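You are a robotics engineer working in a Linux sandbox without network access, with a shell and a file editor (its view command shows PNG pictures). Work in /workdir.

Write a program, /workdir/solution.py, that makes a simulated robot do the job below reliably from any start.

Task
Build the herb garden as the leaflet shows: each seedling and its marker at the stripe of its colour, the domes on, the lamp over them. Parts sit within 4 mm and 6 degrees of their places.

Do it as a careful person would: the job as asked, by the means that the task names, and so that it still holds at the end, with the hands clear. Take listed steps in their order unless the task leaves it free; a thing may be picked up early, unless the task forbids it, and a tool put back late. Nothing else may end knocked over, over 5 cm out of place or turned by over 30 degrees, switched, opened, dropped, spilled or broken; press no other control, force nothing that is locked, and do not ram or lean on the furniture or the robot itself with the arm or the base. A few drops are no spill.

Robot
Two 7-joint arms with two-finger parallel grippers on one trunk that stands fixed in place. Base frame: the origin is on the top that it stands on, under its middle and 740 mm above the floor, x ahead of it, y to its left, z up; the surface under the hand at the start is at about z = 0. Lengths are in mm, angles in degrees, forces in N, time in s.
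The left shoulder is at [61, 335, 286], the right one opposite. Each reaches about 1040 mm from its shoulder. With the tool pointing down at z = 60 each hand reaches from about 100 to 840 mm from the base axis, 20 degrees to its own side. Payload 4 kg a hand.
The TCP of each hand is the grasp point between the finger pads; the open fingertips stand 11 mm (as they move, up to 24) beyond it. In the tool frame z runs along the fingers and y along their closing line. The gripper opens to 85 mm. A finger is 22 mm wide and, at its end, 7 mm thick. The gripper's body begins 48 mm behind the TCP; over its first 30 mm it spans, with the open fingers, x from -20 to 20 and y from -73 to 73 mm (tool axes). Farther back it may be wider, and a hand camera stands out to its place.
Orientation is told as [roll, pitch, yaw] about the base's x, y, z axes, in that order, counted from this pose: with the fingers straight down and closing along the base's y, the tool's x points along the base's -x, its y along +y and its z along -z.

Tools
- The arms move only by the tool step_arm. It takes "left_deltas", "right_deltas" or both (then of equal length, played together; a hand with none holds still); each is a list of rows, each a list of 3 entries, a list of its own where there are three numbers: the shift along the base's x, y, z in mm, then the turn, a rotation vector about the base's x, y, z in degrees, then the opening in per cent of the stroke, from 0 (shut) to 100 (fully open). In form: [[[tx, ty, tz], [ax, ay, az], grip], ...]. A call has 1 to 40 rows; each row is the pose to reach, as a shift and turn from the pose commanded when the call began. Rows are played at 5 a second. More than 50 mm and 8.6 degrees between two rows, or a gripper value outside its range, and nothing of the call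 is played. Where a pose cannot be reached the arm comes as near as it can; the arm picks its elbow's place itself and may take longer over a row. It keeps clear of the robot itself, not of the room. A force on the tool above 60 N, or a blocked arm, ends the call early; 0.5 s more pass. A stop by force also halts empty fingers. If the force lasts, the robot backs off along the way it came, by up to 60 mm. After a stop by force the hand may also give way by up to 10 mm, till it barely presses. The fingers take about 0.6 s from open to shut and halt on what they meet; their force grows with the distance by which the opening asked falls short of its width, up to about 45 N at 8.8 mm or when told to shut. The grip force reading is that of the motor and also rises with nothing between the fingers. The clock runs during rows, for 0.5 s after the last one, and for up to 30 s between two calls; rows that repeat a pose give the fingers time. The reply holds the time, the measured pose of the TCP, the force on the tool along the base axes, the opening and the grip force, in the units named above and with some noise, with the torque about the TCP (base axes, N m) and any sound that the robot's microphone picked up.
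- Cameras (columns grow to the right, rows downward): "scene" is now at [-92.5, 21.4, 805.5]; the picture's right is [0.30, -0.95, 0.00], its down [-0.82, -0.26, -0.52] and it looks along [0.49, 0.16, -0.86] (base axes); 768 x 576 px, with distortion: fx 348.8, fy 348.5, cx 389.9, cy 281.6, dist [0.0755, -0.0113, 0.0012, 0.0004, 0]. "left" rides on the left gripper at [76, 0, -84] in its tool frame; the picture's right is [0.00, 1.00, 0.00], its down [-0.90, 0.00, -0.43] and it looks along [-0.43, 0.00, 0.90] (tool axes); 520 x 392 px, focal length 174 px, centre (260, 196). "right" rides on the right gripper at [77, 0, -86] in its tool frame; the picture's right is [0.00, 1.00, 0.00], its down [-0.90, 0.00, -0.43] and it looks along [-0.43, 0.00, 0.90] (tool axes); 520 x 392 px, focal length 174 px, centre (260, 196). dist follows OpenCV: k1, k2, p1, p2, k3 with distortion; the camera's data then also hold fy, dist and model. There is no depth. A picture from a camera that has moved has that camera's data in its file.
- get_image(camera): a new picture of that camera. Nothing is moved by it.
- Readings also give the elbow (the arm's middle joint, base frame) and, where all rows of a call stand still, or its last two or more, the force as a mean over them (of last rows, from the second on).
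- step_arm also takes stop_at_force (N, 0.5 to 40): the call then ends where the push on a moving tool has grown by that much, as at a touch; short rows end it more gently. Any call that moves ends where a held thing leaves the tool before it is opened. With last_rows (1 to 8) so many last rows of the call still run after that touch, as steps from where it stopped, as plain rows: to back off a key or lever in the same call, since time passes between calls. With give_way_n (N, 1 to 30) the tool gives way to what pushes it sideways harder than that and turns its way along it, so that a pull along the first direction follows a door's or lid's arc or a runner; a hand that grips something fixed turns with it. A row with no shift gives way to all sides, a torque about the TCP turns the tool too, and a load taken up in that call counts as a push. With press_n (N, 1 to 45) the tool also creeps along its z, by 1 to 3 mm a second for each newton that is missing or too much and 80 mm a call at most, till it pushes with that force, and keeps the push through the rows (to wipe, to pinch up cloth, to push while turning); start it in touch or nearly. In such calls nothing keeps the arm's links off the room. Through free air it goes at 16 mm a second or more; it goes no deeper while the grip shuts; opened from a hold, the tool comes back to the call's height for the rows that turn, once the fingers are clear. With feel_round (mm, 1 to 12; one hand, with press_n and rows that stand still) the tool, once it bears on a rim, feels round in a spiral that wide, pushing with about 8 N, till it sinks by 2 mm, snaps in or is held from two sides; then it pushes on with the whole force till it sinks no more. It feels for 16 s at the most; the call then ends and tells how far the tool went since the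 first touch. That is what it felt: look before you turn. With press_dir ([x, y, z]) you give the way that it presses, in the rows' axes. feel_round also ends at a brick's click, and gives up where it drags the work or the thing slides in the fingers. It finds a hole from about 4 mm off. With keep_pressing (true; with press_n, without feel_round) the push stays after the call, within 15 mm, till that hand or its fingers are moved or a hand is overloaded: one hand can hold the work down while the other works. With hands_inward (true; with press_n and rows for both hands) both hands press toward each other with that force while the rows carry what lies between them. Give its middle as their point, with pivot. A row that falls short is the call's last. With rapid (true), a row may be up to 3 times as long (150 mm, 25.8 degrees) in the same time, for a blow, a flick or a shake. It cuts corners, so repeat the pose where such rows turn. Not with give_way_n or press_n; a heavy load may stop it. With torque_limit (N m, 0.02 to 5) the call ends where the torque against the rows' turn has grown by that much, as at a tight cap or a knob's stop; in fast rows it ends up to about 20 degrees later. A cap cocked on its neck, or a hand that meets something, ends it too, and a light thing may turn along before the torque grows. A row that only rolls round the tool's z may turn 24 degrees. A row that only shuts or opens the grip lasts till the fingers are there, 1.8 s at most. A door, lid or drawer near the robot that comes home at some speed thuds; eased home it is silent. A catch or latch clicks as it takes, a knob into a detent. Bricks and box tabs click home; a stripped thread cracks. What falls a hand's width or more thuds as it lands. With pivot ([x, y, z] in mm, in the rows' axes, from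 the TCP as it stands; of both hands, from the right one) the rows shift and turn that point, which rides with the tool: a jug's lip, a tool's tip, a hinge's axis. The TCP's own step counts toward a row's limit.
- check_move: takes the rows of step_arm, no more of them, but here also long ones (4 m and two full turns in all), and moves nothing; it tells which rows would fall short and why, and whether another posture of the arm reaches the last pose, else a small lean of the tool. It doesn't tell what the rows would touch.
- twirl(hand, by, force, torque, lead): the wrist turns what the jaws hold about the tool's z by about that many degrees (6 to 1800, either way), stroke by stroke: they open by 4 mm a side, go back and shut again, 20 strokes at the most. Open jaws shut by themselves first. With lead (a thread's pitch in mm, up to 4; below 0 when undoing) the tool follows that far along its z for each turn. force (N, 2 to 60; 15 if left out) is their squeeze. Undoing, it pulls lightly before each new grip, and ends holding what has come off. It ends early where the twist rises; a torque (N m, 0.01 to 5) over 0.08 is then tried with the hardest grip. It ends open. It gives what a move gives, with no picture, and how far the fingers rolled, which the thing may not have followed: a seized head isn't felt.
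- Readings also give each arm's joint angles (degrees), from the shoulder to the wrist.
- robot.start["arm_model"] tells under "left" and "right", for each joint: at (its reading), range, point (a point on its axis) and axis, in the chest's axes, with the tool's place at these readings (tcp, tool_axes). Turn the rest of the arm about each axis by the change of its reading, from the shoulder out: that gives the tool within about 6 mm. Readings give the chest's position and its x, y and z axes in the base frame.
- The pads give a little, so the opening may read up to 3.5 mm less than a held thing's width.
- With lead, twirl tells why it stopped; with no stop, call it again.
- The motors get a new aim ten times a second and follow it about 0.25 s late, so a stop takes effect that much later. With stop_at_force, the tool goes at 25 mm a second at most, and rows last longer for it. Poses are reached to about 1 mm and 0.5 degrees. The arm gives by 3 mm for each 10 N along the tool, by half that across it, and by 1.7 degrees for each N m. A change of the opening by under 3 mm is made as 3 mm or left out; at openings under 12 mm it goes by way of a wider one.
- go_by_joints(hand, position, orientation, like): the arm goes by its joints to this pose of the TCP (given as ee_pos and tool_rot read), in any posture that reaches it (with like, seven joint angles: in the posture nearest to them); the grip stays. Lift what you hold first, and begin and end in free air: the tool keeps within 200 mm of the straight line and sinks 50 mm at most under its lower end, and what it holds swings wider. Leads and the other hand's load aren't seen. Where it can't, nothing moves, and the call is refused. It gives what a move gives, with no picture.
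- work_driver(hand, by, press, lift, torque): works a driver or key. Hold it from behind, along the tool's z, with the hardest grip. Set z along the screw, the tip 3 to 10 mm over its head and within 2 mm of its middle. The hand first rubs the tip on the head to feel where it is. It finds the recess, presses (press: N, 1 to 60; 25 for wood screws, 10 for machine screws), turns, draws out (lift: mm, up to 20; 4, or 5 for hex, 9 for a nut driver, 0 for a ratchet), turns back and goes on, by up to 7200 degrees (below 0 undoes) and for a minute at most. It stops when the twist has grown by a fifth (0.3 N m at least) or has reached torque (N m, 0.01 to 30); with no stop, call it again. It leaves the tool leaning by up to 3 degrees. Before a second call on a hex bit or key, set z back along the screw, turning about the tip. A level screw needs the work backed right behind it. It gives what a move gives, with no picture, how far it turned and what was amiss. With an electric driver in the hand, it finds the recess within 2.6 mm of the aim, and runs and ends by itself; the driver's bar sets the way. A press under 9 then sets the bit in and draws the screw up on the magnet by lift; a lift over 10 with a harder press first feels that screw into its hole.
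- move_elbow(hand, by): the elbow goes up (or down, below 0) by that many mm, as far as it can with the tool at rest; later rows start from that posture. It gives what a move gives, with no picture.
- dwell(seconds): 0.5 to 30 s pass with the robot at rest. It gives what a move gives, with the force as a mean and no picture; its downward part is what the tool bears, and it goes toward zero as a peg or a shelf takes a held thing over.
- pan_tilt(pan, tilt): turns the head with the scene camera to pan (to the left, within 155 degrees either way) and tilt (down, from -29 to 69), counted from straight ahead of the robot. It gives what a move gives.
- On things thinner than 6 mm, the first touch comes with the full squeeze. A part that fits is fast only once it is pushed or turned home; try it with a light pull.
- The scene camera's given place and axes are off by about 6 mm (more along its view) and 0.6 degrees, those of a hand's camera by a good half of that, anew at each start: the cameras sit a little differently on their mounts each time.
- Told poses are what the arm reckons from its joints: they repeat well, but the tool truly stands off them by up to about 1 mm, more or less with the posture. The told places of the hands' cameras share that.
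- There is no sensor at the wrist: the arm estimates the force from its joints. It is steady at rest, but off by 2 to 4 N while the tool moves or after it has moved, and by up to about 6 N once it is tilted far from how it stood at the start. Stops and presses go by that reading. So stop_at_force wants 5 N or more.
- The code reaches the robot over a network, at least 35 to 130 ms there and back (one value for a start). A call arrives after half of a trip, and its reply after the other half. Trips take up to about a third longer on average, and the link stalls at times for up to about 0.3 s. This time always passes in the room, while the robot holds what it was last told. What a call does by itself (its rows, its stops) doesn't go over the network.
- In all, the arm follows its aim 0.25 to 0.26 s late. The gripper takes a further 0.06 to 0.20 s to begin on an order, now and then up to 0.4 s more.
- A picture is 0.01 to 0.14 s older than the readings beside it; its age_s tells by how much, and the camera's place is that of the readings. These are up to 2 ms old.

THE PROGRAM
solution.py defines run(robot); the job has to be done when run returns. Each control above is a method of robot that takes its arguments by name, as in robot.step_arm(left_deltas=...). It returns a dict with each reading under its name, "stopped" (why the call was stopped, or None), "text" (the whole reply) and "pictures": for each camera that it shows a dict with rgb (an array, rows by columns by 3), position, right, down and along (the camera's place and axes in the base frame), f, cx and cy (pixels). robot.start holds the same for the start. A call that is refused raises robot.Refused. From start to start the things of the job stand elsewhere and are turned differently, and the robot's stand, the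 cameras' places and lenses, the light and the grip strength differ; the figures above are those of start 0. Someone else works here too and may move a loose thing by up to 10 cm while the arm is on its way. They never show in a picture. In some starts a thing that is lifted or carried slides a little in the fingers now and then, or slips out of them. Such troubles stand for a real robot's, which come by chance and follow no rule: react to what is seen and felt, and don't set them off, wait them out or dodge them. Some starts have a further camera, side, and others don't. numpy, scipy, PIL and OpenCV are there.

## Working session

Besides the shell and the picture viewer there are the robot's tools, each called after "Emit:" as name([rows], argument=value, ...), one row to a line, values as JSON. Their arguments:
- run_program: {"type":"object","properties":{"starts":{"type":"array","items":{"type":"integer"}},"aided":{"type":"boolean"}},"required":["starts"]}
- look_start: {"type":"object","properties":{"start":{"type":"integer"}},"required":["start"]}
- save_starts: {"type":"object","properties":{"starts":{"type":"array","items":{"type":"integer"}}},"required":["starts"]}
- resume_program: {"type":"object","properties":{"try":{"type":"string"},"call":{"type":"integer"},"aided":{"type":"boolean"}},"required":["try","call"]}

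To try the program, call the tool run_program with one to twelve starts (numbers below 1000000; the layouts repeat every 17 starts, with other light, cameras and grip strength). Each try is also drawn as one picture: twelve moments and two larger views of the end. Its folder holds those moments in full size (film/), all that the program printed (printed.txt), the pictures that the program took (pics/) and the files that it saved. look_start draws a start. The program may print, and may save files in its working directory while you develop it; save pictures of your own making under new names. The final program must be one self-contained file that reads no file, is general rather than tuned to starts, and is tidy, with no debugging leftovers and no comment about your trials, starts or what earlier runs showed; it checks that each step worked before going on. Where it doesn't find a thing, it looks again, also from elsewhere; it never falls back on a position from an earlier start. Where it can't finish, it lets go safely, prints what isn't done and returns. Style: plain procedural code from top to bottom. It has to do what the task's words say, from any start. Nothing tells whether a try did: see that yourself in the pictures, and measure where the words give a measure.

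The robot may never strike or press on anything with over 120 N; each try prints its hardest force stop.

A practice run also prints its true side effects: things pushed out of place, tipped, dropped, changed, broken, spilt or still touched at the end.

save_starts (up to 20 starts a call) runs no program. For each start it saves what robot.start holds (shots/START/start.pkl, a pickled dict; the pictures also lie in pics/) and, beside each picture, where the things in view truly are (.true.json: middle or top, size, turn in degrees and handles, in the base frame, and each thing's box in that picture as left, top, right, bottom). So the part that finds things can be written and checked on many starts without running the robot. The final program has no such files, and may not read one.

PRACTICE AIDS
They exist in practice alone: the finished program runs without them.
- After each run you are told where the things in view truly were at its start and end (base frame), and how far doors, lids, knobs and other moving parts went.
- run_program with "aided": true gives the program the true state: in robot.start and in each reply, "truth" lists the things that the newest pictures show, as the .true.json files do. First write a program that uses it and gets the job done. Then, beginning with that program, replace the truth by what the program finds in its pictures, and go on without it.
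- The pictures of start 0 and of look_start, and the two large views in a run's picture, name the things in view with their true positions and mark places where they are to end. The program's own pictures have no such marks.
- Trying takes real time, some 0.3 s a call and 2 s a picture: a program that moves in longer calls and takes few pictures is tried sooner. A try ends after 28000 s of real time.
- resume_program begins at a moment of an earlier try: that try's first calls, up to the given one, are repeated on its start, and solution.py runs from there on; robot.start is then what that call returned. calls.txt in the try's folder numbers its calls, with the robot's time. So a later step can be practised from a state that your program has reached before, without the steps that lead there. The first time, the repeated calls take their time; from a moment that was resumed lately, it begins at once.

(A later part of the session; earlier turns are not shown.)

```bash
cd /workdir; sed -n 1,420p src/f_job.py
```

```text
# ---------------------------------------------------------------- keeping track of the parts

# How far a pose may be off: on the table, in a stack, in its seat and in the fingers.
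NEARBY, ASTRAY = (3., 3., 0.7, 0.15, 0.15, 1.5), (6., 6., 0.7, 0.15, 0.15, 4.)
SNUG, LEANING = (0.8, 0.8, 0.4, 0.1, 0.1, 0.4), (0.8, 0.8, 0.4, 0.7, 0.7, 1.)
IN_PLACE, ASKEW = (2., 2., 2., 2., 2., 2.), (5., 5., 6., 7., 7., 4.)
FIRM, SHIFTED, TURNED = (1., 0.6, 1., 0.4, 1., 0.4), (5., 0.6, 5., 0.4, 1.5, 0.4), (6., 0.6, 6., 0.4, 10., 0.4)
# The tilts, and the turns about its own axis, at which a part that has fallen can come to rest.
TIPPED = {"float": [(98.8, 0.), (90., 0.)], "pot": [(76.5, 0.), (180., 0.)], "seedling": [(90., 0.), (82.4, 0.)],
          "marker": [(96.5, 0.), (90., 90.)], "dome": [(90., 0.), (180., 0.)], "post": [(90., 0.)],
          "lamp": [(90., 0.), (180., 0.)]}
# In how many directions a part fits its place.
WAYS = {"float": 24, "pot": 24, "seedling": 24, "marker": 2, "dome": 24, "post": 4}
# Where the parts that cannot stand by themselves can wait: in the rack, or a marker across the empty socket.
HOLDERS = {"marker": [("rack", pose(x, 0., 8.)) for x in RACK_SLOTS]
           + [("tank", pose(0., SOCKET_Y, 34.5, yaw)) for yaw in (0., 90.)],
           "post": [("rack", pose(RACK_POST, 0., 6.))]}


def kind_of(name):
    return name.rstrip(" 123").split()[-1]


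def is_round(name):
    return name.rstrip(" 123") in ROUND


def upright(T):
    return tilt(T) < 25


def ways(name):
    return WAYS.get(kind_of(name), 1)


def stances(name):
    """The poses in which a part can rest at the origin, the upright one first."""
    tipped = [pose(roll=angle) @ pose(yaw=spin) for angle, spin in TIPPED.get(kind_of(name), ())]
    return [np.eye(4)] + [raised(T, -apply(T, corners_of(parts[name]["model"]))[:, 2].min()) for T in tipped]


def stance_like(name, T):
    return min(stances(name), key=lambda stance: abs(tilt(stance) - tilt(T)) + 45 * abs(stance[2, 0] - abs(T[2, 0])))


def laid_flat(name, T):
    """The pose on the table that comes nearest to this one."""
    hub, stance = hub_of(parts[name]["model"]), stance_like(name, T)
    flat = pose(yaw=bearing(T[:, 2]) + 90 if abs(stance[2, 2]) < 0.9 else bearing(T[:, 0])) @ stance
    flat[:2, 3] += (apply(T, hub) - apply(flat, hub))[:2]
    return flat


def settle(name):
    """Bring the estimate of a loose part back to the height and the tilt at which it rests."""
    stance = parts[name].get("stance", np.eye(4))
    flat = parts[name]["pose"] @ inverse(stance)
    relocate(name, pose(*flat[:2, 3], 0., bearing(flat[:, 0])) @ stance)


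def recognise(view, name, spread):
    """Fit a part from where it is thought to be; the merit says how well edges and colour agree."""
    model, others = parts[name]["model"], all_but(name)
    found = fit([view], model, parts[name]["pose"], spread, others)
    # Colour says less of a part that sits in another, and nothing of a clear or a thin one.
    leniency = 0.1 if parts[name]["on"] is None else 1. if kind_of(name) in ("dome", "float") else 0.4
    found["merit"] = min(found["support"], colour_share(view, model, found["pose"], others) + leniency)
    if parts[name]["on"] is None:       # a good silhouette makes up for faint edges or a side in the shade
        score = match(view, model, found["pose"], pyramids(view, model), 0.)[0]
        found["merit"] = max(found["merit"], (found["support"] + score) / 2 - 0.05)
    found["merit"] *= found["count"] > 15
    return found


def move_stack(name, T):
    """Give a part a new pose, and with it the stack that it belongs to."""
    base = root(name)
    relocate(base, T @ inverse(parts[name]["pose"]) @ parts[base]["pose"])


def anchor(name):
    """The part by which the stack of a part is best recognised."""
    return "deck" if root(name) == root("deck") else root(name)


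def strangers(name):
    return [other for other in parts if root(other) != root(name)]


def leads(view, name, poses, around=None):
    """Scores and poses at which a view may show a part that rests as in one of these poses, best first."""
    ignore, found = explained(view, strangers(name)), []
    for T in poses:
        turns = 1 if is_round(name) and abs(T[2, 2]) > 0.99 else 20
        found += search(view, parts[name]["model"], T, turns, ignore, 3, around)
    hub = hub_of(parts[name]["model"])
    return sorted((lead for lead in found if clutter_distance(apply(lead[1], [hub])) > 0), key=rating, reverse=True)


def seek(view, name):
    """Fits of a part that may have been moved, but has not fallen."""
    before, fits = parts[name]["pose"], []
    for _, T in leads(view, name, [before], None if parts[name].get("lost") else (before[:3, 3], 250.)):
        move_stack(name, T)
        move_stack(name, recognise(view, name, ASTRAY)["pose"])
        fits.append(recognise(view, name, NEARBY))
    move_stack(name, before)
    return fits


def in_plain_view(view, name):
    return share_in_sight(view, parts[name]["model"], parts[name]["pose"], strangers(name)) > 0.42


def spot(view, name):
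    """Update a resting part and its stack from a view, also where it has been moved; whether the view shows it.

    A view of a few edges only may refine the pose, but is not trusted with a leap.
    """
    settle(root(name))
    base = anchor(name)
    best, lost = recognise(view, base, SNUG), parts[base].get("lost")
    if lost or (best["merit"] < 0.9 and in_plain_view(view, base)):
        fits = [recognise(view, base, NEARBY)]
        if lost or max(best["merit"], fits[0]["merit"]) < 0.6:
            fits += seek(view, base)
        better = [found for found in fits if found["merit"] > max(best["merit"] + 0.05, 0.55)]
        best = max(better, key=lambda found: found["merit"], default=best)
    if best["merit"] < 0.5:
        return False
    move_stack(base, best["pose"])
    parts[base]["lost"] = False
    if name != base:
        found = recognise(view, name, SNUG if name == "tank" else LEANING)
        if found["merit"] > 0.5:
            relocate(name, found["pose"])
    return True


def review(view, around):
    """Update the loose parts near a point that the view shows well."""
    for name, part in parts.items():
        near = norm(part["pose"][:2, 3] - around[:2]) < 280
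        if near and name == anchor(name) and name not in ["robot"] + carried():
            if share_in_sight(view, part["model"], part["pose"], strangers(name)) > 0.7:
                spot(view, name)


def free_holders(name):
    """The host and seat of each holder in which a part could stand."""
    taken = np.array([parts[other]["pose"][:2, 3] for other in all_but(name) if kind_of(other) in HOLDERS])
    return [(host, seat) for host, seat in HOLDERS.get(kind_of(name), ())
            if norm(taken - (parts[host]["pose"] @ seat)[:2, 3]).min() > 5]


def in_a_seat(view, name, seats):
    """Whether a view shows that a fallen part has dropped into one of these seats."""
    before = dict(parts[name])
    for host, seat in seats:
        parts[name].update(on=host, pose=parts[host]["pose"] @ seat)
        found = recognise(view, name, IN_PLACE)
        if found["merit"] > 0.65 and found["count"] > 30 and norm(difference(parts[name]["pose"], found["pose"])) < 4:
            return True
    parts[name].update(before)
    return False


def pin_down(views, name):
    """The merit, pose and stance of a fallen part as two views show it, on the table or on other things."""
    model, others, fits = parts[name]["model"], all_but(name), []
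    masks = [pyramids(view, model, explained(view, others)) for view in views]
    for _, lead in leads(views[0], name, stances(name))[:6]:
        free = triangulate(views, model, masks, lead)
        for T, spread in ((lead, ASTRAY), (laid_flat(name, free), ASTRAY), (free, ASKEW)):
            found = fit(views, model, fit(views, model, T, spread, others)["pose"], np.divide(spread, 2), others)
            score = np.mean([match(view, model, found["pose"], mask, 0.)[0] for view, mask in zip(views, masks)])
            off = difference(laid_flat(name, found["pose"]), found["pose"])
            nearly_flat = abs(off[2]) < 6 and abs(tilt(found["pose"]) - tilt(stance_like(name, found["pose"]))) < 10
            merit = (found["support"] + score) / 2 - (T is free) * (0.15 if nearly_flat else 0.04)
            fits.append((merit, found["pose"], found["pose"] if T is free else T))
    return max(fits, key=rating, default=(0., None, None))


def track_down(view, name):
    """Find a fallen part from this view and from a closer one; whether it is found."""
    part = parts[name]
    for _, T in leads(view, name, stances(name))[:1]:
        part["pose"], size = T, norm(np.ptp(corners_of(part["model"]), axis=0))
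        looks = (look_at(apply(T, hub_of(part["model"])), far + size / 2, earlier=[view]) for far in (180., 230., 290.))
        close = next(filter(None, looks), None)
        merit, found, stance = pin_down([close, view], name) if close else (0., None, None)
        if merit > 0.52:
            spin = pose(yaw=(bearing(stance[2]) - 90) * (is_round(name) and not upright(stance)))
            part.update(pose=found @ spin, stance=stance @ spin)
            return True
    return False


def find(name, seats):
    """Look for a part, first where it was and then all over the table."""
    settle(root(name))
    views, last = [], np.r_[parts[name]["pose"][:2, 3], 30.]
    fallen = name not in ("tank", "rack") and parts[name]["on"] is None
    for point in [last, last] + hiding_places(last):
        view = look_at(point, 300., earlier=views[-1:])
        if view:
            views.append(view)
            if (in_a_seat(view, name, seats) or track_down(view, name)) if fallen else spot(view, name):
                parts[name]["lost"] = False
                return
    raise RuntimeError(f"the {name} is nowhere to be seen")


def measure_load(view):
    """Update the pose of the part in the fingers, where it may have slid; false if the view speaks against it."""
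    hand, name = view["hand"], load(view["hand"])
    part, grip = parts[name], view["tool"] @ pose(z=fingertip(width_of(hand)) - 8)
    narrowing = (width_of(hand) + 0.7) / part["width"] if kind_of(name) in SQUEEZE else 1.
    squeeze = inverse(part["hold"]) @ np.diag([1., narrowing, 1., 1.]) @ part["hold"]
    start, best = view["tool"] @ part["hold"] @ squeeze, None
    for spread in (FIRM, SHIFTED, TURNED):
        found = fit([view], part["model"], start, spread, all_but(name), grip)
        found["hold"] = inverse(view["tool"]) @ found["pose"] @ inverse(squeeze)
        if best is None or (best["support"] < 0.75 and found["support"] > best["support"] + 0.15):
            part["hold"], best = part["hold"] if best is None else found["hold"], found
    relocate(name, state["tool"][hand] @ best["hold"])
    return best["support"] > 0.35 or best["count"] < 12


# ---------------------------------------------------------------- choosing a grasp

# Where the fingertips meet a standing part, its width there and the sides on which the camera may stand.
ALL_ROUND = range(0, 360, 15)
GRIPS = {
    "float": [((0, 0, 60), 7., ALL_ROUND)],
    "deck": [((x, -34, 8), 6., (90, 270)) for x in (40, -40)],
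    "pot": [((0, 0, 42.5), 47., ALL_ROUND)],
    "seedling": [((0, 0, 49), 38., ALL_ROUND)],
    "marker": [((0, 0, 29), 4., (0, 180))],
    "dome": [((0, 0, 22), 56.6, ALL_ROUND)],
    "post": [((0, 0, 142), 14., (0, 90, 180, 270))],
    "lamp": [((0, LAMP_ARM, 4), 24.8, (90,))] + [((x, 0, 4), 32., (0, 180)) for x in (32, -32)]
    + [((0, LAMP_ARM, 4), 24.8, (270,))],
}
# Where a part that has tipped over can be pinched: the point, the direction of the closing line and the width.
X, Y, Z = np.eye(3)
PINCHES = {
    "float": [((0, 0, 8), X, 25.), ((0, 0, 34), X, 7.)],
    "pot": [((0, 0, 39.5), X, 56.), ((0, 0, 26), Z, 52.)],
    "seedling": [((0, 0, 44), X, 38.)],
    "marker": [((0, 0, 31), X, 34.), ((0, 0, 9), X, 14.), ((0, 0, 5), Y, 3.), ((0, 0, 42), Y, 4.)]
    + [((0, 0, 36), unit(side * X + slope * Z), width) for slope, width in ((0.4, 42.), (0.9, 44.)) for side in (-1, 1)]
    + [((0, 0, 25), Z, 50.)],
    "dome": [((0, 0, 22), X, 56.6)],
    "post": [((0, 0, z), axis, 14.) for z in (85, 40, 150) for axis in (X, Y)],
    "lamp": [((x, 0, 12.5), axis, width) for axis, width in ((Y, 32.), (Z, 25.)) for x in (45, -45)]
    + [((0, LAMP_ARM, 12.5), X, 24.8)],
}
# How far a part goes into its place.
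DEPTH = {"float": 17., "deck": 30., "pot": 38., "seedling": 48., "marker": 22., "dome": 44., "post": 37., "lamp": 20.}
LEANS = (0., 15., -15., 30., -30., 37., -37., 45., -45., 52., -52., 60.)
BEST_LEAN = {"marker": 20., "deck": -8.}    # let the camera see under the flange and past the deck
SQUEEZE = {"dome": 3.5, "pot": 7.}          # thin cups would turn oval in the full grip
PICK_GAPS, RELEASE_GAP = (16., 8.), 10.     # the narrow gap serves between close neighbours
DIP = (-1.9, 4.5)                           # the deck's pitch and roll as its first corner enters the tank
STANDOFF = 90.                              # from how far a hand comes in when a part changes hands
DETOUR = 12.                                # the cost of setting a part down on its way
PATIENCE = 60.                              # seconds of thought about the stopovers toward one place


def grips(name, T):
    """The grips for a part at this pose: a cost, a frame in the part with z up, the width and the camera's sides."""
    if upright(T):
        return [(rank, pose(*point), *more) for rank, (point, *more) in enumerate(GRIPS[kind_of(name)])]
    up, found = T[2, :3], []
    spin = pose(yaw=(bearing(up) + 90) * is_round(name))
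    for point, axis, width in PINCHES.get(kind_of(name), ()):
        closing, frame = spin[:3, :3] @ axis, pose(*point)
        if abs(closing @ up) < 0.5:
            ahead = unit(np.cross(closing, up))
            frame[:3, :3] = np.c_[ahead, closing, np.cross(ahead, closing)]
            headings = ALL_ROUND if is_round(name) and tilt(T) > 170 else (0, 180)
            cost = 3 + 12 * np.sqrt(len(found) / 3)
            found += [(cost - 0.3 * depth, frame @ pose(z=-depth), width, headings) for depth in (10., 5., 2.5)]
    return found


@functools.cache
def grasp_pose(width, heading, lean):
    """The tool's pose in the frame of a grip; a leaning pad meets the part near its lower corner."""
    shift = 6 * np.clip(lean / 25, -1, 1)
    rise = (11 - abs(shift)) * abs(np.sin(np.radians(lean)))
    return pose(0., 0., rise, heading, lean) @ CAMERA_AHEAD @ pose(-shift, 0., -fingertip(width))


def grasps(name, T):
    """The costs, tool poses in the part's frame, widths and gaps of all grasps for a part at this pose."""
    rows = []
    for (cost, grip, width, headings), lean in itertools.product(grips(name, T), LEANS):
        off = abs(lean - BEST_LEAN.get(kind_of(name), 0.) * upright(T))
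        cost += 0.15 * off + 0.004 * off ** 2
        rows += [(cost + PICK_GAPS[0] - gap, grip @ grasp_pose(width, heading, lean), width, gap)
                 for heading in headings for gap in PICK_GAPS]
    return [np.array(column) for column in zip(*rows)]


def effort(hand, T):
    """A cost, from the arm's posture, for coming straight down to these poses; over 100 is out of reach."""
    azimuth, radius = to_polar(hand, T)[:2]
    cost = np.maximum(strain(hand, T), strain(hand, raised(T, 90.)))
    return cost + 0.02 * np.maximum(radius - 480, 0) + 0.1 * np.maximum(abs(azimuth) - 55, 0)


def crowding(hand, T, opening, obstacles, least=0.3):
    """A cost for what stands near the way straight down to a pose; 100 where it leaves less than the least room."""
    if margins(hand, [T], opening, (), obstacles).min() < least:
        return 100.
    spare = margins(hand, [raised(T, height) for height in (7., 35., 90., 150.)], opening, (), obstacles).min()
    return 100. if spare < least else 5 * max(0., 7. - spare)


def skyline(point):
    """The height that clears the garden near a point, and all loose parts anywhere."""
    near = norm(point[:2] - parts["tank"]["pose"][:2, 3]) < 300
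    return max([85.] + [top(name) for name in parts if near and root(name) == "tank" and name != "post"])


def hover(T):
    """The pose above a grasp from which the part is looked at."""
    return raised(T, max(45., skyline(T[:3, 3]) + 40 - T[2, 3]))


def turns_of(name):
    return np.array([pose(yaw=turn) for turn in np.linspace(0., 360., ways(name), endpoint=False)])


def seatings(hand, name, seat, tools, headings):
    """The costs and the tool's poses for setting a part down, by grasp and by the part's turn in its seat."""
    ends = seat @ turns_of(name) @ tools[:, None]
    lean = 180 - tilt(ends)
    costs = effort(hand, ends) + 0.02 * lean + 0.5 * np.maximum(lean - 45, 0) + 100 * (lean > 68)
    if name == "deck":
        costs += strain(hand, seat @ pose(0., 0., 0., 0., *DIP) @ tools[:, None])
    return costs + 0.015 * abs(to_polar(hand, ends)[3] - headings[:, None]), ends


def best_turn(hand, name, seat, grasp, width):
    """The least cost of setting a part down from one grasp, and the part's turn in its seat."""
    costs, ends = seatings(hand, name, seat, grasp[None], to_polar(hand, state["tool"][hand][None])[3])
    costs = [cost + (cost < 100 and crowding(hand, end, width + RELEASE_GAP, all_but(name), -2.))
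             for cost, end in zip(costs[0], ends[0])]
    return min(costs), turns_of(name)[np.argmin(costs)]


def repeats(poses, others):
    """For each tool pose, how many of the others are nearly the same."""
    return (norm((np.reshape(others, (-1, 1, 4, 4)) - poses) @ [30., 0., 50., 1.]) < 25).sum(0)


def picks(hand, name, start):
    """The grasps of a part at this pose, with the costs of bringing a hand there."""
    costs, tools, widths, gaps = grasps(name, start)
    turn = to_polar(hand, start @ tools)[3] - to_polar(hand, state["tool"][hand])[3]
    costs += effort(hand, start @ tools) + rests(hand) + 0.01 * abs(turn) + 5 * repeats(start @ tools, state["tried"])
    return costs, tools, widths, gaps


def pairings(name, start, seat, least):
    """Ways to take a part and set it down, cheapest first by the arms' postures."""
    found = []
    for hand in HANDS:
        costs, tools, widths, gaps = picks(hand, name, start)
        near = np.flatnonzero(costs < least)
        totals, ends = seatings(hand, name, seat, tools[near], to_polar(hand, start @ tools[near])[3])
        totals += costs[near, None]
        found += [(totals[k, turn], hand, tools[near[k]], widths[near[k]], gaps[near[k]], ends[k, turn])
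                  for k, turn in np.argwhere(totals < least)]
    return sorted(found, key=rating)


def choose_grasp(name, start, seat, known, least=100.):
    """The cost, hand, grasp, width and gap that serve best at a part's start, on its way and at its seat, or None.

    known: the crowding at the poses that have been examined before.
    """
    best, dead_ends, others = None, 0, all_but(name)
    for cost, hand, grasp, width, gap, end in pairings(name, start, seat, least):
        if cost >= least or dead_ends > 5:
            break
        checks = {(hand, opening, np.rint(20 * T).astype(int).tobytes()): (T, opening, obstacles)
                  for T, opening, obstacles in ((start @ grasp, width + gap, parts), (end, width + RELEASE_GAP, others))}
        for key in sorted(checks, key=lambda key: key not in known):
            if cost < least and key not in known:
                known[key] = crowding(hand, *checks[key])
            cost += known.get(key, 0.)
        if cost < least:
            lifted, cargo = raised(start @ grasp, 70.), apply(inverse(grasp), cargo_points(name))
            if (any(routes(hand, state["rest"][hand], hover(start @ grasp), width + gap))
                    and any(routes(hand, lifted, raised(end, 70.), width, cargo, others))):
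                least, best = cost, (cost, hand, grasp, width, gap)
            else:
                dead_ends += 1
    return best


def stopovers(name, near, stance):
    """Hosts and seats at which a part can be set down for a while; places on the table belong to the robot."""
    if upright(stance) and kind_of(name) in HOLDERS:
        return free_holders(name)
    footprint = apply(stance, cargo_points(name)) * [1, 1, 0] + [0., 0., 25.]
    yaws = [0.] if is_round(name) and upright(stance) else np.arange(0., 360., 45.)
    spots = sorted(itertools.product(np.arange(140., 560., 60.), np.arange(-660., 700., 60.)),
                   key=lambda spot: norm(spot - near[:2]))
    places = (pose(x, y, 0., yaw) for x, y in spots for yaw in yaws)
    free = (("robot", place @ stance) for place in places if room(apply(place, footprint), all_but(name)).min() > 24)
    return list(itertools.islice(free, 160))
```

```bash
cd /workdir; sed -n 420,907p src/f_job.py
```

```text
def out_of_reach(name):
    """Give up a plan; a loose part is then looked at anew."""
    if parts[name]["on"] is None:
        mark_lost(name)
    raise RuntimeError("no hand can take it to its place")


def plan_move(name, host, seat):
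    """The hand, grasp, width, gap, host and seat of a standing part's next move: to its place, or to a stopover."""
    start, goal, known, begun = parts[name]["pose"], parts[host]["pose"] @ seat, {}, time.process_time()
    best, target = choose_grasp(name, start, goal, known), (host, seat)
    least = best[0] - DETOUR if best else 200.
    for number, (stop, place) in enumerate(stopovers(name, (2 * start[:3, 3] + goal[:3, 3]) / 3, np.eye(4))):
        if least < 12 + number / 3 or time.process_time() > begun + PATIENCE:
            break
        there = parts[stop]["pose"] @ place
        second = choose_grasp(name, there, goal, known, min(least - 3, 100.))
        first = second and choose_grasp(name, start, there, known, min(least - second[0], 100.))
        if first:
            least, best, target = first[0] + second[0], first, (stop, place)
    return best[1:] + target if best else out_of_reach(name)


def fingers_apart(grasp, width, other_grasp, opening):
    """The least room between a hand that holds a part and an open one that comes or goes, by their grasps."""
    boxes = np.sort(sum(finger_spans(width), HAND_BODY))
    points = np.vstack([apply(inverse(grasp) @ other_grasp @ pose(z=-back), hand_points(opening)[:, :3])
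                        for back in (0., 25., 50.)])[:, None]
    return np.maximum(boxes[..., 0] - points, points - boxes[..., 1]).max(2).min()


def takeovers(name, taker, pinch, span, goal):
    """The costs, grasps, widths and gaps with which a hand can take a part out of a pinch and set it down."""
    costs, tools, widths, gaps = grasps(name, np.eye(4))
    costs += np.minimum(seatings(taker, name, goal, tools, 0 * costs)[0].min(1), 60.)
    for k in np.argsort(costs):
        apart = fingers_apart(pinch, span, tools[k], widths[k] + gaps[k])
        if apart > 2.5 and fingers_apart(tools[k], widths[k], pinch, span + RELEASE_GAP) > 2.5:
            onward = min(best_turn(taker, name, goal, tools[k], widths[k])[0], 100.)
            yield costs[k] + 0.5 * onward + 3 * max(0., 7. - apart), tools[k], widths[k], gaps[k]


def plan_meeting(name, giver, pinch, span, goal):
    """The cost, the pose in which the giver holds a part out, and the other hand's grasp, width and gap; or None."""
    taker, back, plans = partner(giver), pose(z=-STANDOFF), []
    turns = np.array([pose(yaw=SIDE[taker] * yaw, pitch=lean) @ pose(yaw=spin) for yaw in range(40, 150, 25)
                      for lean in range(15, 130, 15) for spin in range(0, 360, 20)]) @ pose(*-pinch[:3, 3])
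    spots = np.array([pose(*spot) for spot in itertools.product((340, 420, 500), (-90, 0, 90), (250, 320))])
    places, cargo = (spots[:, None] @ turns).reshape(-1, 4, 4), apply(inverse(pinch), cargo_points(name))
    for cost, grasp, width, gap in itertools.islice(takeovers(name, taker, pinch, span, goal), 16):
        for hand, tools in ((giver, places @ pinch), (taker, places @ grasp)):
            inward = -SIDE[hand] * tools[:, 1, 2]
            cost += np.maximum(strain(hand, tools), strain(hand, tools @ back)) + 200 * (inward < 0.2)
            cost += 0.003 * (180 - tilt(tools)) ** 2 + 0.02 * abs(posture(hand, tools)[0][:, [4, 6]]).sum(1)
        plans += [(cost[k], places[k], grasp, width, gap) for k in np.argsort(cost)[:8] if cost[k] < 250]
    for cost, place, grasp, width, gap in sorted(plans, key=rating):
        offer, ready = place @ pinch, place @ grasp @ back
        spare = min(margins(giver, [offer, offer @ back], span, cargo, all_but(name)).min(),
                    margins(taker, [place @ grasp, ready], width + gap).min())
        if (spare > 15 and max(strain(giver, offer), strain(taker, ready)) < 60
                and any(routes(giver, offer @ back, state["rest"][giver], other=place @ grasp))
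                and any(routes(taker, state["rest"][taker], ready, other=offer))):
            return cost, offer, grasp, width, gap
    return None


def plan_pinch(name, goal):
    """The cost, hand, grasp, width and gap for a lying part, which the other hand is to take to its goal; or None."""
    start, plans = parts[name]["pose"], []
    for hand in HANDS if grips(name, start) else ():
        free = [(cost + crowding(hand, start @ grasp, width + gap, parts), grasp, width, gap)
                for cost, grasp, width, gap in zip(*picks(hand, name, start)) if cost < 100]
        examined = []
        for cost, grasp, width, gap in sorted(free, key=rating):
            if cost < 100 and len(examined) < 4 and not repeats(grasp, examined):
                examined.append(grasp)
                if any(routes(hand, state["rest"][hand], hover(start @ grasp), width + gap)):
                    meeting = plan_meeting(name, hand, grasp, width, goal)
                    plans.append((2 * cost + (meeting[0] if meeting else 300.), hand, grasp, width, gap))
    return min(plans, key=rating, default=None)


def plan_drag(name):
    """The hand, its pose and the shift with which shut fingertips draw a lying part into the open; or None."""
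    model, start = parts[name]["model"], parts[name]["pose"]
    over = apply(start, model[0]["middle"]) + [0., 0., 100.]
    crest = over - Z * depths((over - Z)[None], over, model, start)
    footprint = apply(start, cargo_points(name)) * [1, 1, 0] + 25 * Z
    tools = np.array([pose(*crest) @ grasp_pose(0., heading, lean) for heading in ALL_ROUND for lean in LEANS])
    plans = []
    for hand, shift in itertools.product(HANDS, 55 * spokes(16)):
        rooms = [room(footprint + share * shift, all_but(name)).min() for share in np.linspace(0., 1., 6)]
        if min(rooms) > min(rooms[0], 5.) - 1 and off_table(footprint + shift).max() < -20:
            costs = effort(hand, tools) + effort(hand, pose(*shift) @ tools) + 0.3 * (180 - tilt(tools))
            costs += 2 * (25 - rooms[-1]) + 0.1 * abs(crest[0] + shift[0] - 380)
            plans += [(cost, hand, T, shift) for cost, T in zip(costs, tools) if cost < 100]
    for _, hand, T, shift in sorted(plans, key=rating)[:1500]:
        if (all(crowding(hand, displaced(T, share * shift), 0., all_but(name), 3.) < 100 for share in (0., 0.5, 1.))
                and any(routes(hand, state["rest"][hand], hover(T), 0.))):
            return hand, T, shift
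    return None


# ---------------------------------------------------------------- picking up and setting in

def withdraw(hand, height):
    """Go straight up, gently at first."""
    here = state["aim"][hand]
    follow(hand, line(here, raised(here, 12.), 5.) + line(raised(here, 12.), raised(here, height), 18.))


def give_up(name, reason):
    """Break off; the part and its stack are then looked for anew."""
    parts[anchor(name)]["lost"] = True
    if kind_of(name) in HOLDERS:
        mark_lost(name)
    raise RuntimeError(reason)


def look_again(hand, name):
    """Update a part from the camera of the hand that is about to take it."""
    view = snapshot(hand)
    if not spot(view, name) and in_plain_view(view, anchor(name)):
        give_up(name, "it is no longer where it was")
    return view


def take_hold(name, hand, grasp, width, gap):
    """Close the fingers on a part; whether they hold it. One that has tipped over may be held anyhow."""
    slide(hand, parts[name]["pose"] @ grasp, 3.)
    set_grip(hand, width - SQUEEZE.get(kind_of(name), STROKE))
    if not holds(hand):
        follow(hand, [state["aim"][hand]] * 2)
    anyhow = parts[name]["on"] is None and not upright(parts[name]["pose"])
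    if not holds(hand) or not (anyhow or -SQUEEZE.get(kind_of(name), 6.) < width_of(hand) - width < 2.5):
        set_grip(hand, width + gap)
        return False
    off = difference(np.eye(4), inverse(state["tool"][hand]) @ parts[name]["pose"] @ grasp)
    hold = twist(off * [1, 0, 1, 0, 1, 0]) @ inverse(grasp)
    parts[name].update(on=hand, pose=state["tool"][hand] @ hold, hold=hold, width=max(width, width_of(hand)))
    return True


def pick_up(name, hand, grasp, width, gap):
    """Look at a part from above, take it with this grasp and lift it."""
    planned = parts[name]["pose"] @ grasp
    state["tried"].append(planned)
    state["grip"][hand] = min(100., 100 * (width + gap) / STROKE)
    travel(hand, hover(planned))
    review(look_again(hand, name), planned[:3, 3])
    goal = parts[name]["pose"] @ grasp
    if norm(difference(planned, goal)) > 12 or margins(hand, [goal], width + gap).min() < -1:
        raise RuntimeError("it, or something beside it, is not where it was first seen")
    slide(hand, raised(goal, state["tool"][hand][2, 3] - goal[2, 3]))
    if creep(hand, raised(goal, 4.)):
        withdraw(hand, 60.)
        give_up(name, "the fingers met something on the way down")
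    look_again(hand, name)
    if norm(difference(goal, parts[name]["pose"] @ grasp)[:3]) > 6:
        raise RuntimeError("it is not between the fingers")
    if not take_hold(name, hand, grasp, width, gap):
        give_up(name, "the fingers did not get hold of it")
    withdraw(hand, 60.)


def drag_clear(name, hand, start, shift):
    """Press on a lying part with shut fingertips and draw it along the table."""
    state["grip"][hand] = 0.
    travel(hand, hover(start))
    slide(hand, raised(start, 25.), 15.)
    creep(hand, raised(start, -6.), 2.5, 6.)
    mark_lost(name)
    slide(hand, displaced(state["aim"][hand], shift), 6., press_n=8., press_dir=[0., 0., -1.])
    withdraw(hand, 70.)


def hand_over(giver, goal):
    """Pass a part that was taken up lying to the other hand, which grasps it as if it stood; returns that hand."""
    name, taker = load(giver), partner(giver)
    if not measure_load(snapshot(giver)):
        raise RuntimeError("it does not sit in the fingers as it should")
    meeting = plan_meeting(name, giver, inverse(held(giver)), width_of(giver), goal)
    if meeting is None:
        raise RuntimeError("the other hand cannot take it over from this hold")
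    _, offer, grasp, width, gap = meeting
    travel(giver, offer)
    measure_load(snapshot(giver))
    state["grip"][taker] = min(100., 100 * (width + gap) / STROKE)
    ready, loose = parts[name]["pose"] @ grasp @ pose(z=-STANDOFF), width_of(giver) + RELEASE_GAP
    go(taker, ready)
    for short in (45., 8.):
        stopped = creep(taker, parts[name]["pose"] @ grasp @ pose(z=-short))
        found = recognise(snapshot(taker), name, IN_PLACE)
        if stopped:
            break
        if found["merit"] > 0.45:
            relocate(name, found["pose"])
    if stopped or not take_hold(name, taker, grasp, width, gap):
        slide(taker, ready, 15.)
        raise RuntimeError("the other hand did not get hold of it")
    parts[name]["stance"] = np.eye(4)
    set_grip(giver, loose)
    slide(giver, state["aim"][giver] @ pose(z=-STANDOFF), 12.)
    retire(giver)
    return taker


def take_aim(view, host):
    """Measure in one picture the load and the part that is to take it; whether that part is seen."""
    if not measure_load(view) and host != "robot":
        raise RuntimeError("it does not sit in the fingers as it should")
    return host == "robot" or spot(view, host)


def look_past(view, host):
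    """Take aim from a little aside, where the load hides least of its host; whether the host is seen."""
    hand, here, wanted = view["hand"], state["aim"][view["hand"]], [parts[host], parts[anchor(host)]]
    shifts = 110 * spokes(8) + [0., 0., 15.]
    shown = [sum(share_in_sight(view, part["model"], displaced(part["pose"], -shift), carried()) for part in wanted)
             for shift in shifts]
    for aside in (displaced(here, shift) for shift in shifts[np.argsort(shown)[::-1]]):
        spare = margins(hand, [aside], width_of(hand), cargo_of(hand)).min()
        if strain(hand, aside) < strain(hand, here) + 20 and spare > 15 and way_to(hand, aside):
            go(hand, aside)
            seen = take_aim(snapshot(hand), host)
            go(hand, here)
            return seen
    return False


def over_seat(hand, host, seat, height):
    """The tool's pose at which its load is this high above a seat."""
    return raised(parts[host]["pose"] @ seat, height) @ inverse(held(hand))


def handiest(hand, host, seat):
    """The seat turned in the way that suits the hand and its present hold best; None if no way will do."""
    name = load(hand)
    cost, turn = best_turn(hand, name, parts[host]["pose"] @ seat, inverse(held(hand)), parts[name]["width"])
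    return seat @ turn if cost < 100 else None


def carry_over(hand, host, seat, depth):
    """Bring the load over a seat until a picture agrees; returns the seat as it is to be taken."""
    for trip in range(6):
        turned, place = handiest(hand, host, seat), (parts[host]["pose"] @ seat)[:3, 3]
        if turned is None:
            raise RuntimeError("its place cannot be reached with this hold")
        goal = over_seat(hand, host, turned, max(depth + 25, skyline(place) + 18 - place[2]))
        if trip and norm(difference(state["tool"][hand], goal)) < 12:
            slide(hand, raised(goal, -10.))
            return turned
        travel(hand, goal)
        view = snapshot(hand)
        seen = take_aim(view, host)
        if host != "robot" and not (seen and in_plain_view(view, anchor(host))):
            if not look_past(view, host) and not seen:
                break
    parts[anchor(host)]["lost"] = True
    raise RuntimeError(f"the {host} is not where it was")


def corner_first(hand, host, seat):
    """Dip one corner of the deck into the tank, draw it against the walls and level the deck.

    Returns the seat as it then lies, or None if the deck met something.
    """
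    corner = pose(-135., -57.5)
    for shift, z, pitch, roll in ((0., 18., 0., 0.), (2.5, 14., 0., 0.), (2.5, 4., *DIP), (-1.3, 4., *DIP),
                                  (-1.3, 4., DIP[0], 0.), (-1.1, 4., 0., 0.)):
        tipped = seat @ corner @ pose(shift, shift, z, 0., pitch, roll) @ inverse(corner)
        here, goal = state["aim"][hand], over_seat(hand, host, tipped, 0.)
        if follow(hand, spaced(lambda u: displaced(here, u * difference(here, goal)), 2.5, 1.), stop_at_force=8.):
            return None
    return seat @ pose(-0.8, -0.8)


def press_down(hand, host, seat):
    """Lower the load to a touch; whether there was one.

    A dome slides in the fingers before its touch is felt, and the deck may pivot in them unfelt.
    """
    if kind_of(load(hand)) == "dome":
        creep(hand, over_seat(hand, host, seat, -3.), 2.5, 7.)
        return True
    touched = creep(hand, over_seat(hand, host, seat, -8.), 2.5, 7.)
    if load(hand) == "deck":
        measure_load(snapshot(hand))
    return bool(touched)


def lower_home(hand, host, seat, depth, attempt):
    """Lower the load into its seat, farther aside with each attempt; if it does not go home, lift it again."""
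    name = load(hand)
    take_aim(snapshot(hand), host)
    reach, angle = 0.6 * np.sqrt(max(attempt - 1, 0)), 2.4 * attempt
    tried = seat @ pose(reach * np.cos(angle), reach * np.sin(angle))
    slide(hand, over_seat(hand, host, tried, depth + 3), 3.)
    if name == "deck" and host == "tank":
        tried = corner_first(hand, host, tried)
    touched = tried is not None and press_down(hand, host, tried)
    off = difference(parts[host]["pose"] @ seat, parts[name]["pose"])
    height = off[2]
    if touched and (host == "robot" or (height < 4 and norm(off[3:5]) < 2.2)):
        return True
    if 1.5 < abs(height - depth) < 8 and kind_of(name) in HOLDERS and host != "rack":
        # The touch tells how far along the camera's line of sight the tip really is.
        sight = parts[name]["pose"][:3, 3] - (state["tool"][hand] @ inverse(state["tool_in_camera"][hand]))[:3, 3]
        relocate(name, displaced(parts[name]["pose"], sight * (depth - height) / sight[2]))
        parts[name]["hold"], height = held(hand), depth
    slide(hand, raised(state["aim"][hand], max(depth - height, 0.) + 7), 4.)
    return False


def set_in(hand, host, seat):
    """Carry the load over its seat, lower it home, let go and rise."""
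    name = load(hand)
    depth = DEPTH[kind_of(name)] if host != "robot" else 0.
    for attempt in range(12):
        if attempt % 4 == 0:
            turned = carry_over(hand, host, seat, depth)
            if creep(hand, over_seat(hand, host, turned, depth + 7)):
                raise RuntimeError("it met something above its place")
        if lower_home(hand, host, turned, depth, attempt):
            parts[name].update(on=host if host != "robot" else None, pose=parts[host]["pose"] @ seat, stance=seat)
            set_grip(hand, parts[name]["width"] + RELEASE_GAP)
            withdraw(hand, 55.)
            return
    raise RuntimeError("it does not go into its place")


def sits(view, name, host, seat):
    """Whether a part is in its seat, by this view or by further ones; if not, it is noted as askew or lost."""
    # The deck on the tank's rim leans but little; the lamp hangs on a post that has play in its socket.
    aside, above, turn = {"deck": (3.5, 3., 2.), "lamp": (9., 8., 7.)}.get(name, (3.5, 4., 5.))
    views, askew = [view], None
    while view:
        spot(view, host)
        expected = parts[host]["pose"] @ seat
        relocate(name, expected)
        for spread in (IN_PLACE, ASKEW):
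            found = recognise(view, name, spread)
            off = difference(expected, found["pose"])
            if found["merit"] > 0.55 and norm(off[:2]) < aside and abs(off[2]) < above and norm(off[3:]) < turn:
                return True
            if found["merit"] > (askew["merit"] if askew else 0.55):
                askew = found
        view = len(views) < 3 and look_at(apply(expected, parts[name]["model"][0]["middle"]), 240., earlier=views)
        views.append(view)
    if askew:
        relocate(name, askew["pose"])
    else:
        mark_lost(name)
    return False


def put_down(hand):
    """Set the load down at a stopover; failing that, lower it where it is until it rests, and let go."""
    name = load(hand)
    for host, seat in stopovers(name, state["tool"][hand][:3, 3], stance_like(name, parts[name].get("stance", np.eye(4)))):
        if handiest(hand, host, seat) is not None:
            if succeeds(name, set_in, hand, host, seat):
                return
            break
    if load(hand):
        lowest = apply(parts[name]["pose"], cargo_points(name))[:, 2].min()
        creep(hand, raised(state["aim"][hand], -lowest - 3), force=6.)
        mark_lost(name)
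        set_grip(hand, width_of(hand) + RELEASE_GAP)
        withdraw(hand, 70.)


def free_hand(hand):
    """After a trouble: rise clear and get rid of the load."""
    if not rests(hand) and state["tool"][hand][2, 3] < 260:
        withdraw(hand, 60.)
    if load(hand):
        put_down(hand)


def succeeds(name, action, *arguments):
    """Carry out an action on a part, and say so if it fails."""
    try:
        action(*arguments)
        return True
    except (RuntimeError, state["robot"].Refused) as trouble:
        print(f"{name}: {trouble}")
        return False


# ---------------------------------------------------------------- the job

FLOAT_Z, DECK_Z, POT_Z, SEEDLING_Z, MARKER_Z, DOME_Z, POST_Z, LAMP_Z = 8., 52., -32., -28., -16., 9., 20., 170.


def leaflet(herbs):
    """The leaflet's steps: each part, the part that takes it and its pose there."""
    stations = list(enumerate(zip(STATIONS, herbs), 1))
    return ([("float", "tank", pose(*RING, FLOAT_Z)), ("deck", "tank", pose(z=DECK_Z))]
            + [(f"pot {i}", "deck", pose(x, HOLE_Y, POT_Z)) for i, (x, _) in stations]
            + [(herb + " seedling", "deck", pose(x, HOLE_Y, SEEDLING_Z)) for _, (x, herb) in stations]
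            + [(herb + " marker", "deck", pose(x, SLOT_Y, MARKER_Z)) for _, (x, herb) in stations]
            + [(f"dome {i}", "deck", pose(x, HOLE_Y, DOME_Z)) for i, (x, _) in stations]
            + [("post", "tank", pose(0., SOCKET_Y, POST_Z)), ("lamp", "post", pose(0., -LAMP_ARM, LAMP_Z))])


def take_up(name, goal):
    """Get a lying part into a hand, held as if it had stood; returns that hand, or None if it was only drawn clear."""
    pinch = plan_pinch(name, goal)
    on_table = abs(difference(laid_flat(name, parts[name]["pose"]), parts[name]["pose"])[2]) < 5
    awkward = not pinch or (pinch[0] > 80 and len(state["tried"]) < 3)
    drag = on_table and awkward and plan_drag(name)
    if drag:
        state["tried"].append(drag[1])
        return drag_clear(name, *drag)
    if not pinch:
        out_of_reach(name)
    pick_up(name, *pinch[1:])
    return hand_over(pinch[1], goal)


def fetch(name, host, seat):
    """Take a part to its seat, by way of stopovers if need be, and make sure that it sits."""
    for _ in range(4):
        for lost in [other for other in parts if parts[other].get("lost")]:
            find(lost, free_holders(lost) + [(host, seat)] * (lost == name))
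        if upright(parts[name]["pose"]):
            hand, *pick, stop, place = plan_move(name, host, seat)
            pick_up(name, hand, *pick)
        else:
            hand, stop, place = take_up(name, parts[host]["pose"] @ seat), host, seat
        if hand:
            set_in(hand, stop, place)
        if hand and place is seat:
            if not sits(snapshot(hand), name, host, seat):
                raise RuntimeError("it does not sit right")
            return
    raise RuntimeError("it gets no nearer to its place")


def install(name, host, seat):
    """Do one step of the leaflet, starting it anew after a trouble; whether it is done."""
    state["tried"] = []
    for _ in range(10):
        if succeeds(name, fetch, name, host, seat):
            return True
        for hand in HANDS:
            succeeds(name, free_hand, hand)
    return False


def inspect(steps):
    """Look at the finished garden; the steps whose part is in sight but no longer in its seat."""
    view, amiss = look_at(apply(parts["deck"]["pose"], [0., 0., 40.]), 330.), []
    for name, host, seat in steps if view else []:
        outermost, part = kind_of(name) in ("marker", "dome", "lamp"), parts[name]
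        if outermost and share_in_sight(view, part["model"], part["pose"], all_but(name)) > 0.5:
            amiss += [] if sits(view, name, host, seat) else [(name, host, seat)]
    return amiss


def build():
    steps = leaflet(survey())
    for number, step in enumerate(steps):
        if not install(*step):
            raise RuntimeError("not done: " + ", ".join(name for name, _, _ in steps[number:]))
    amiss = [step[0] for step in inspect(steps) if not install(*step)]
    if amiss:
        raise RuntimeError("not in place: " + ", ".join(amiss))


def begin(robot):
    state.update(robot=robot, tool={}, aim={}, rest={}, grip={hand: 100. for hand in HANDS}, calibrated=False,
                 mount={hand: np.eye(4) for hand in HANDS}, offsets={hand: [] for hand in HANDS}, tool_in_camera={},
                 free=np.zeros(len(GRID), bool), bare=np.zeros(len(GRID), bool))
    parts.clear()
    parts["robot"] = dict(model=MODELS["robot"], pose=np.eye(4), on=None)
    take_readings(robot.start)


def run(robot):
    begin(robot)
    if succeeds("The herb garden is not finished", build):
        print("The herb garden is built.")
    if "table" in state:
        for hand in HANDS:
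            succeeds(f"The {hand} hand is not at rest", retire, hand)
```

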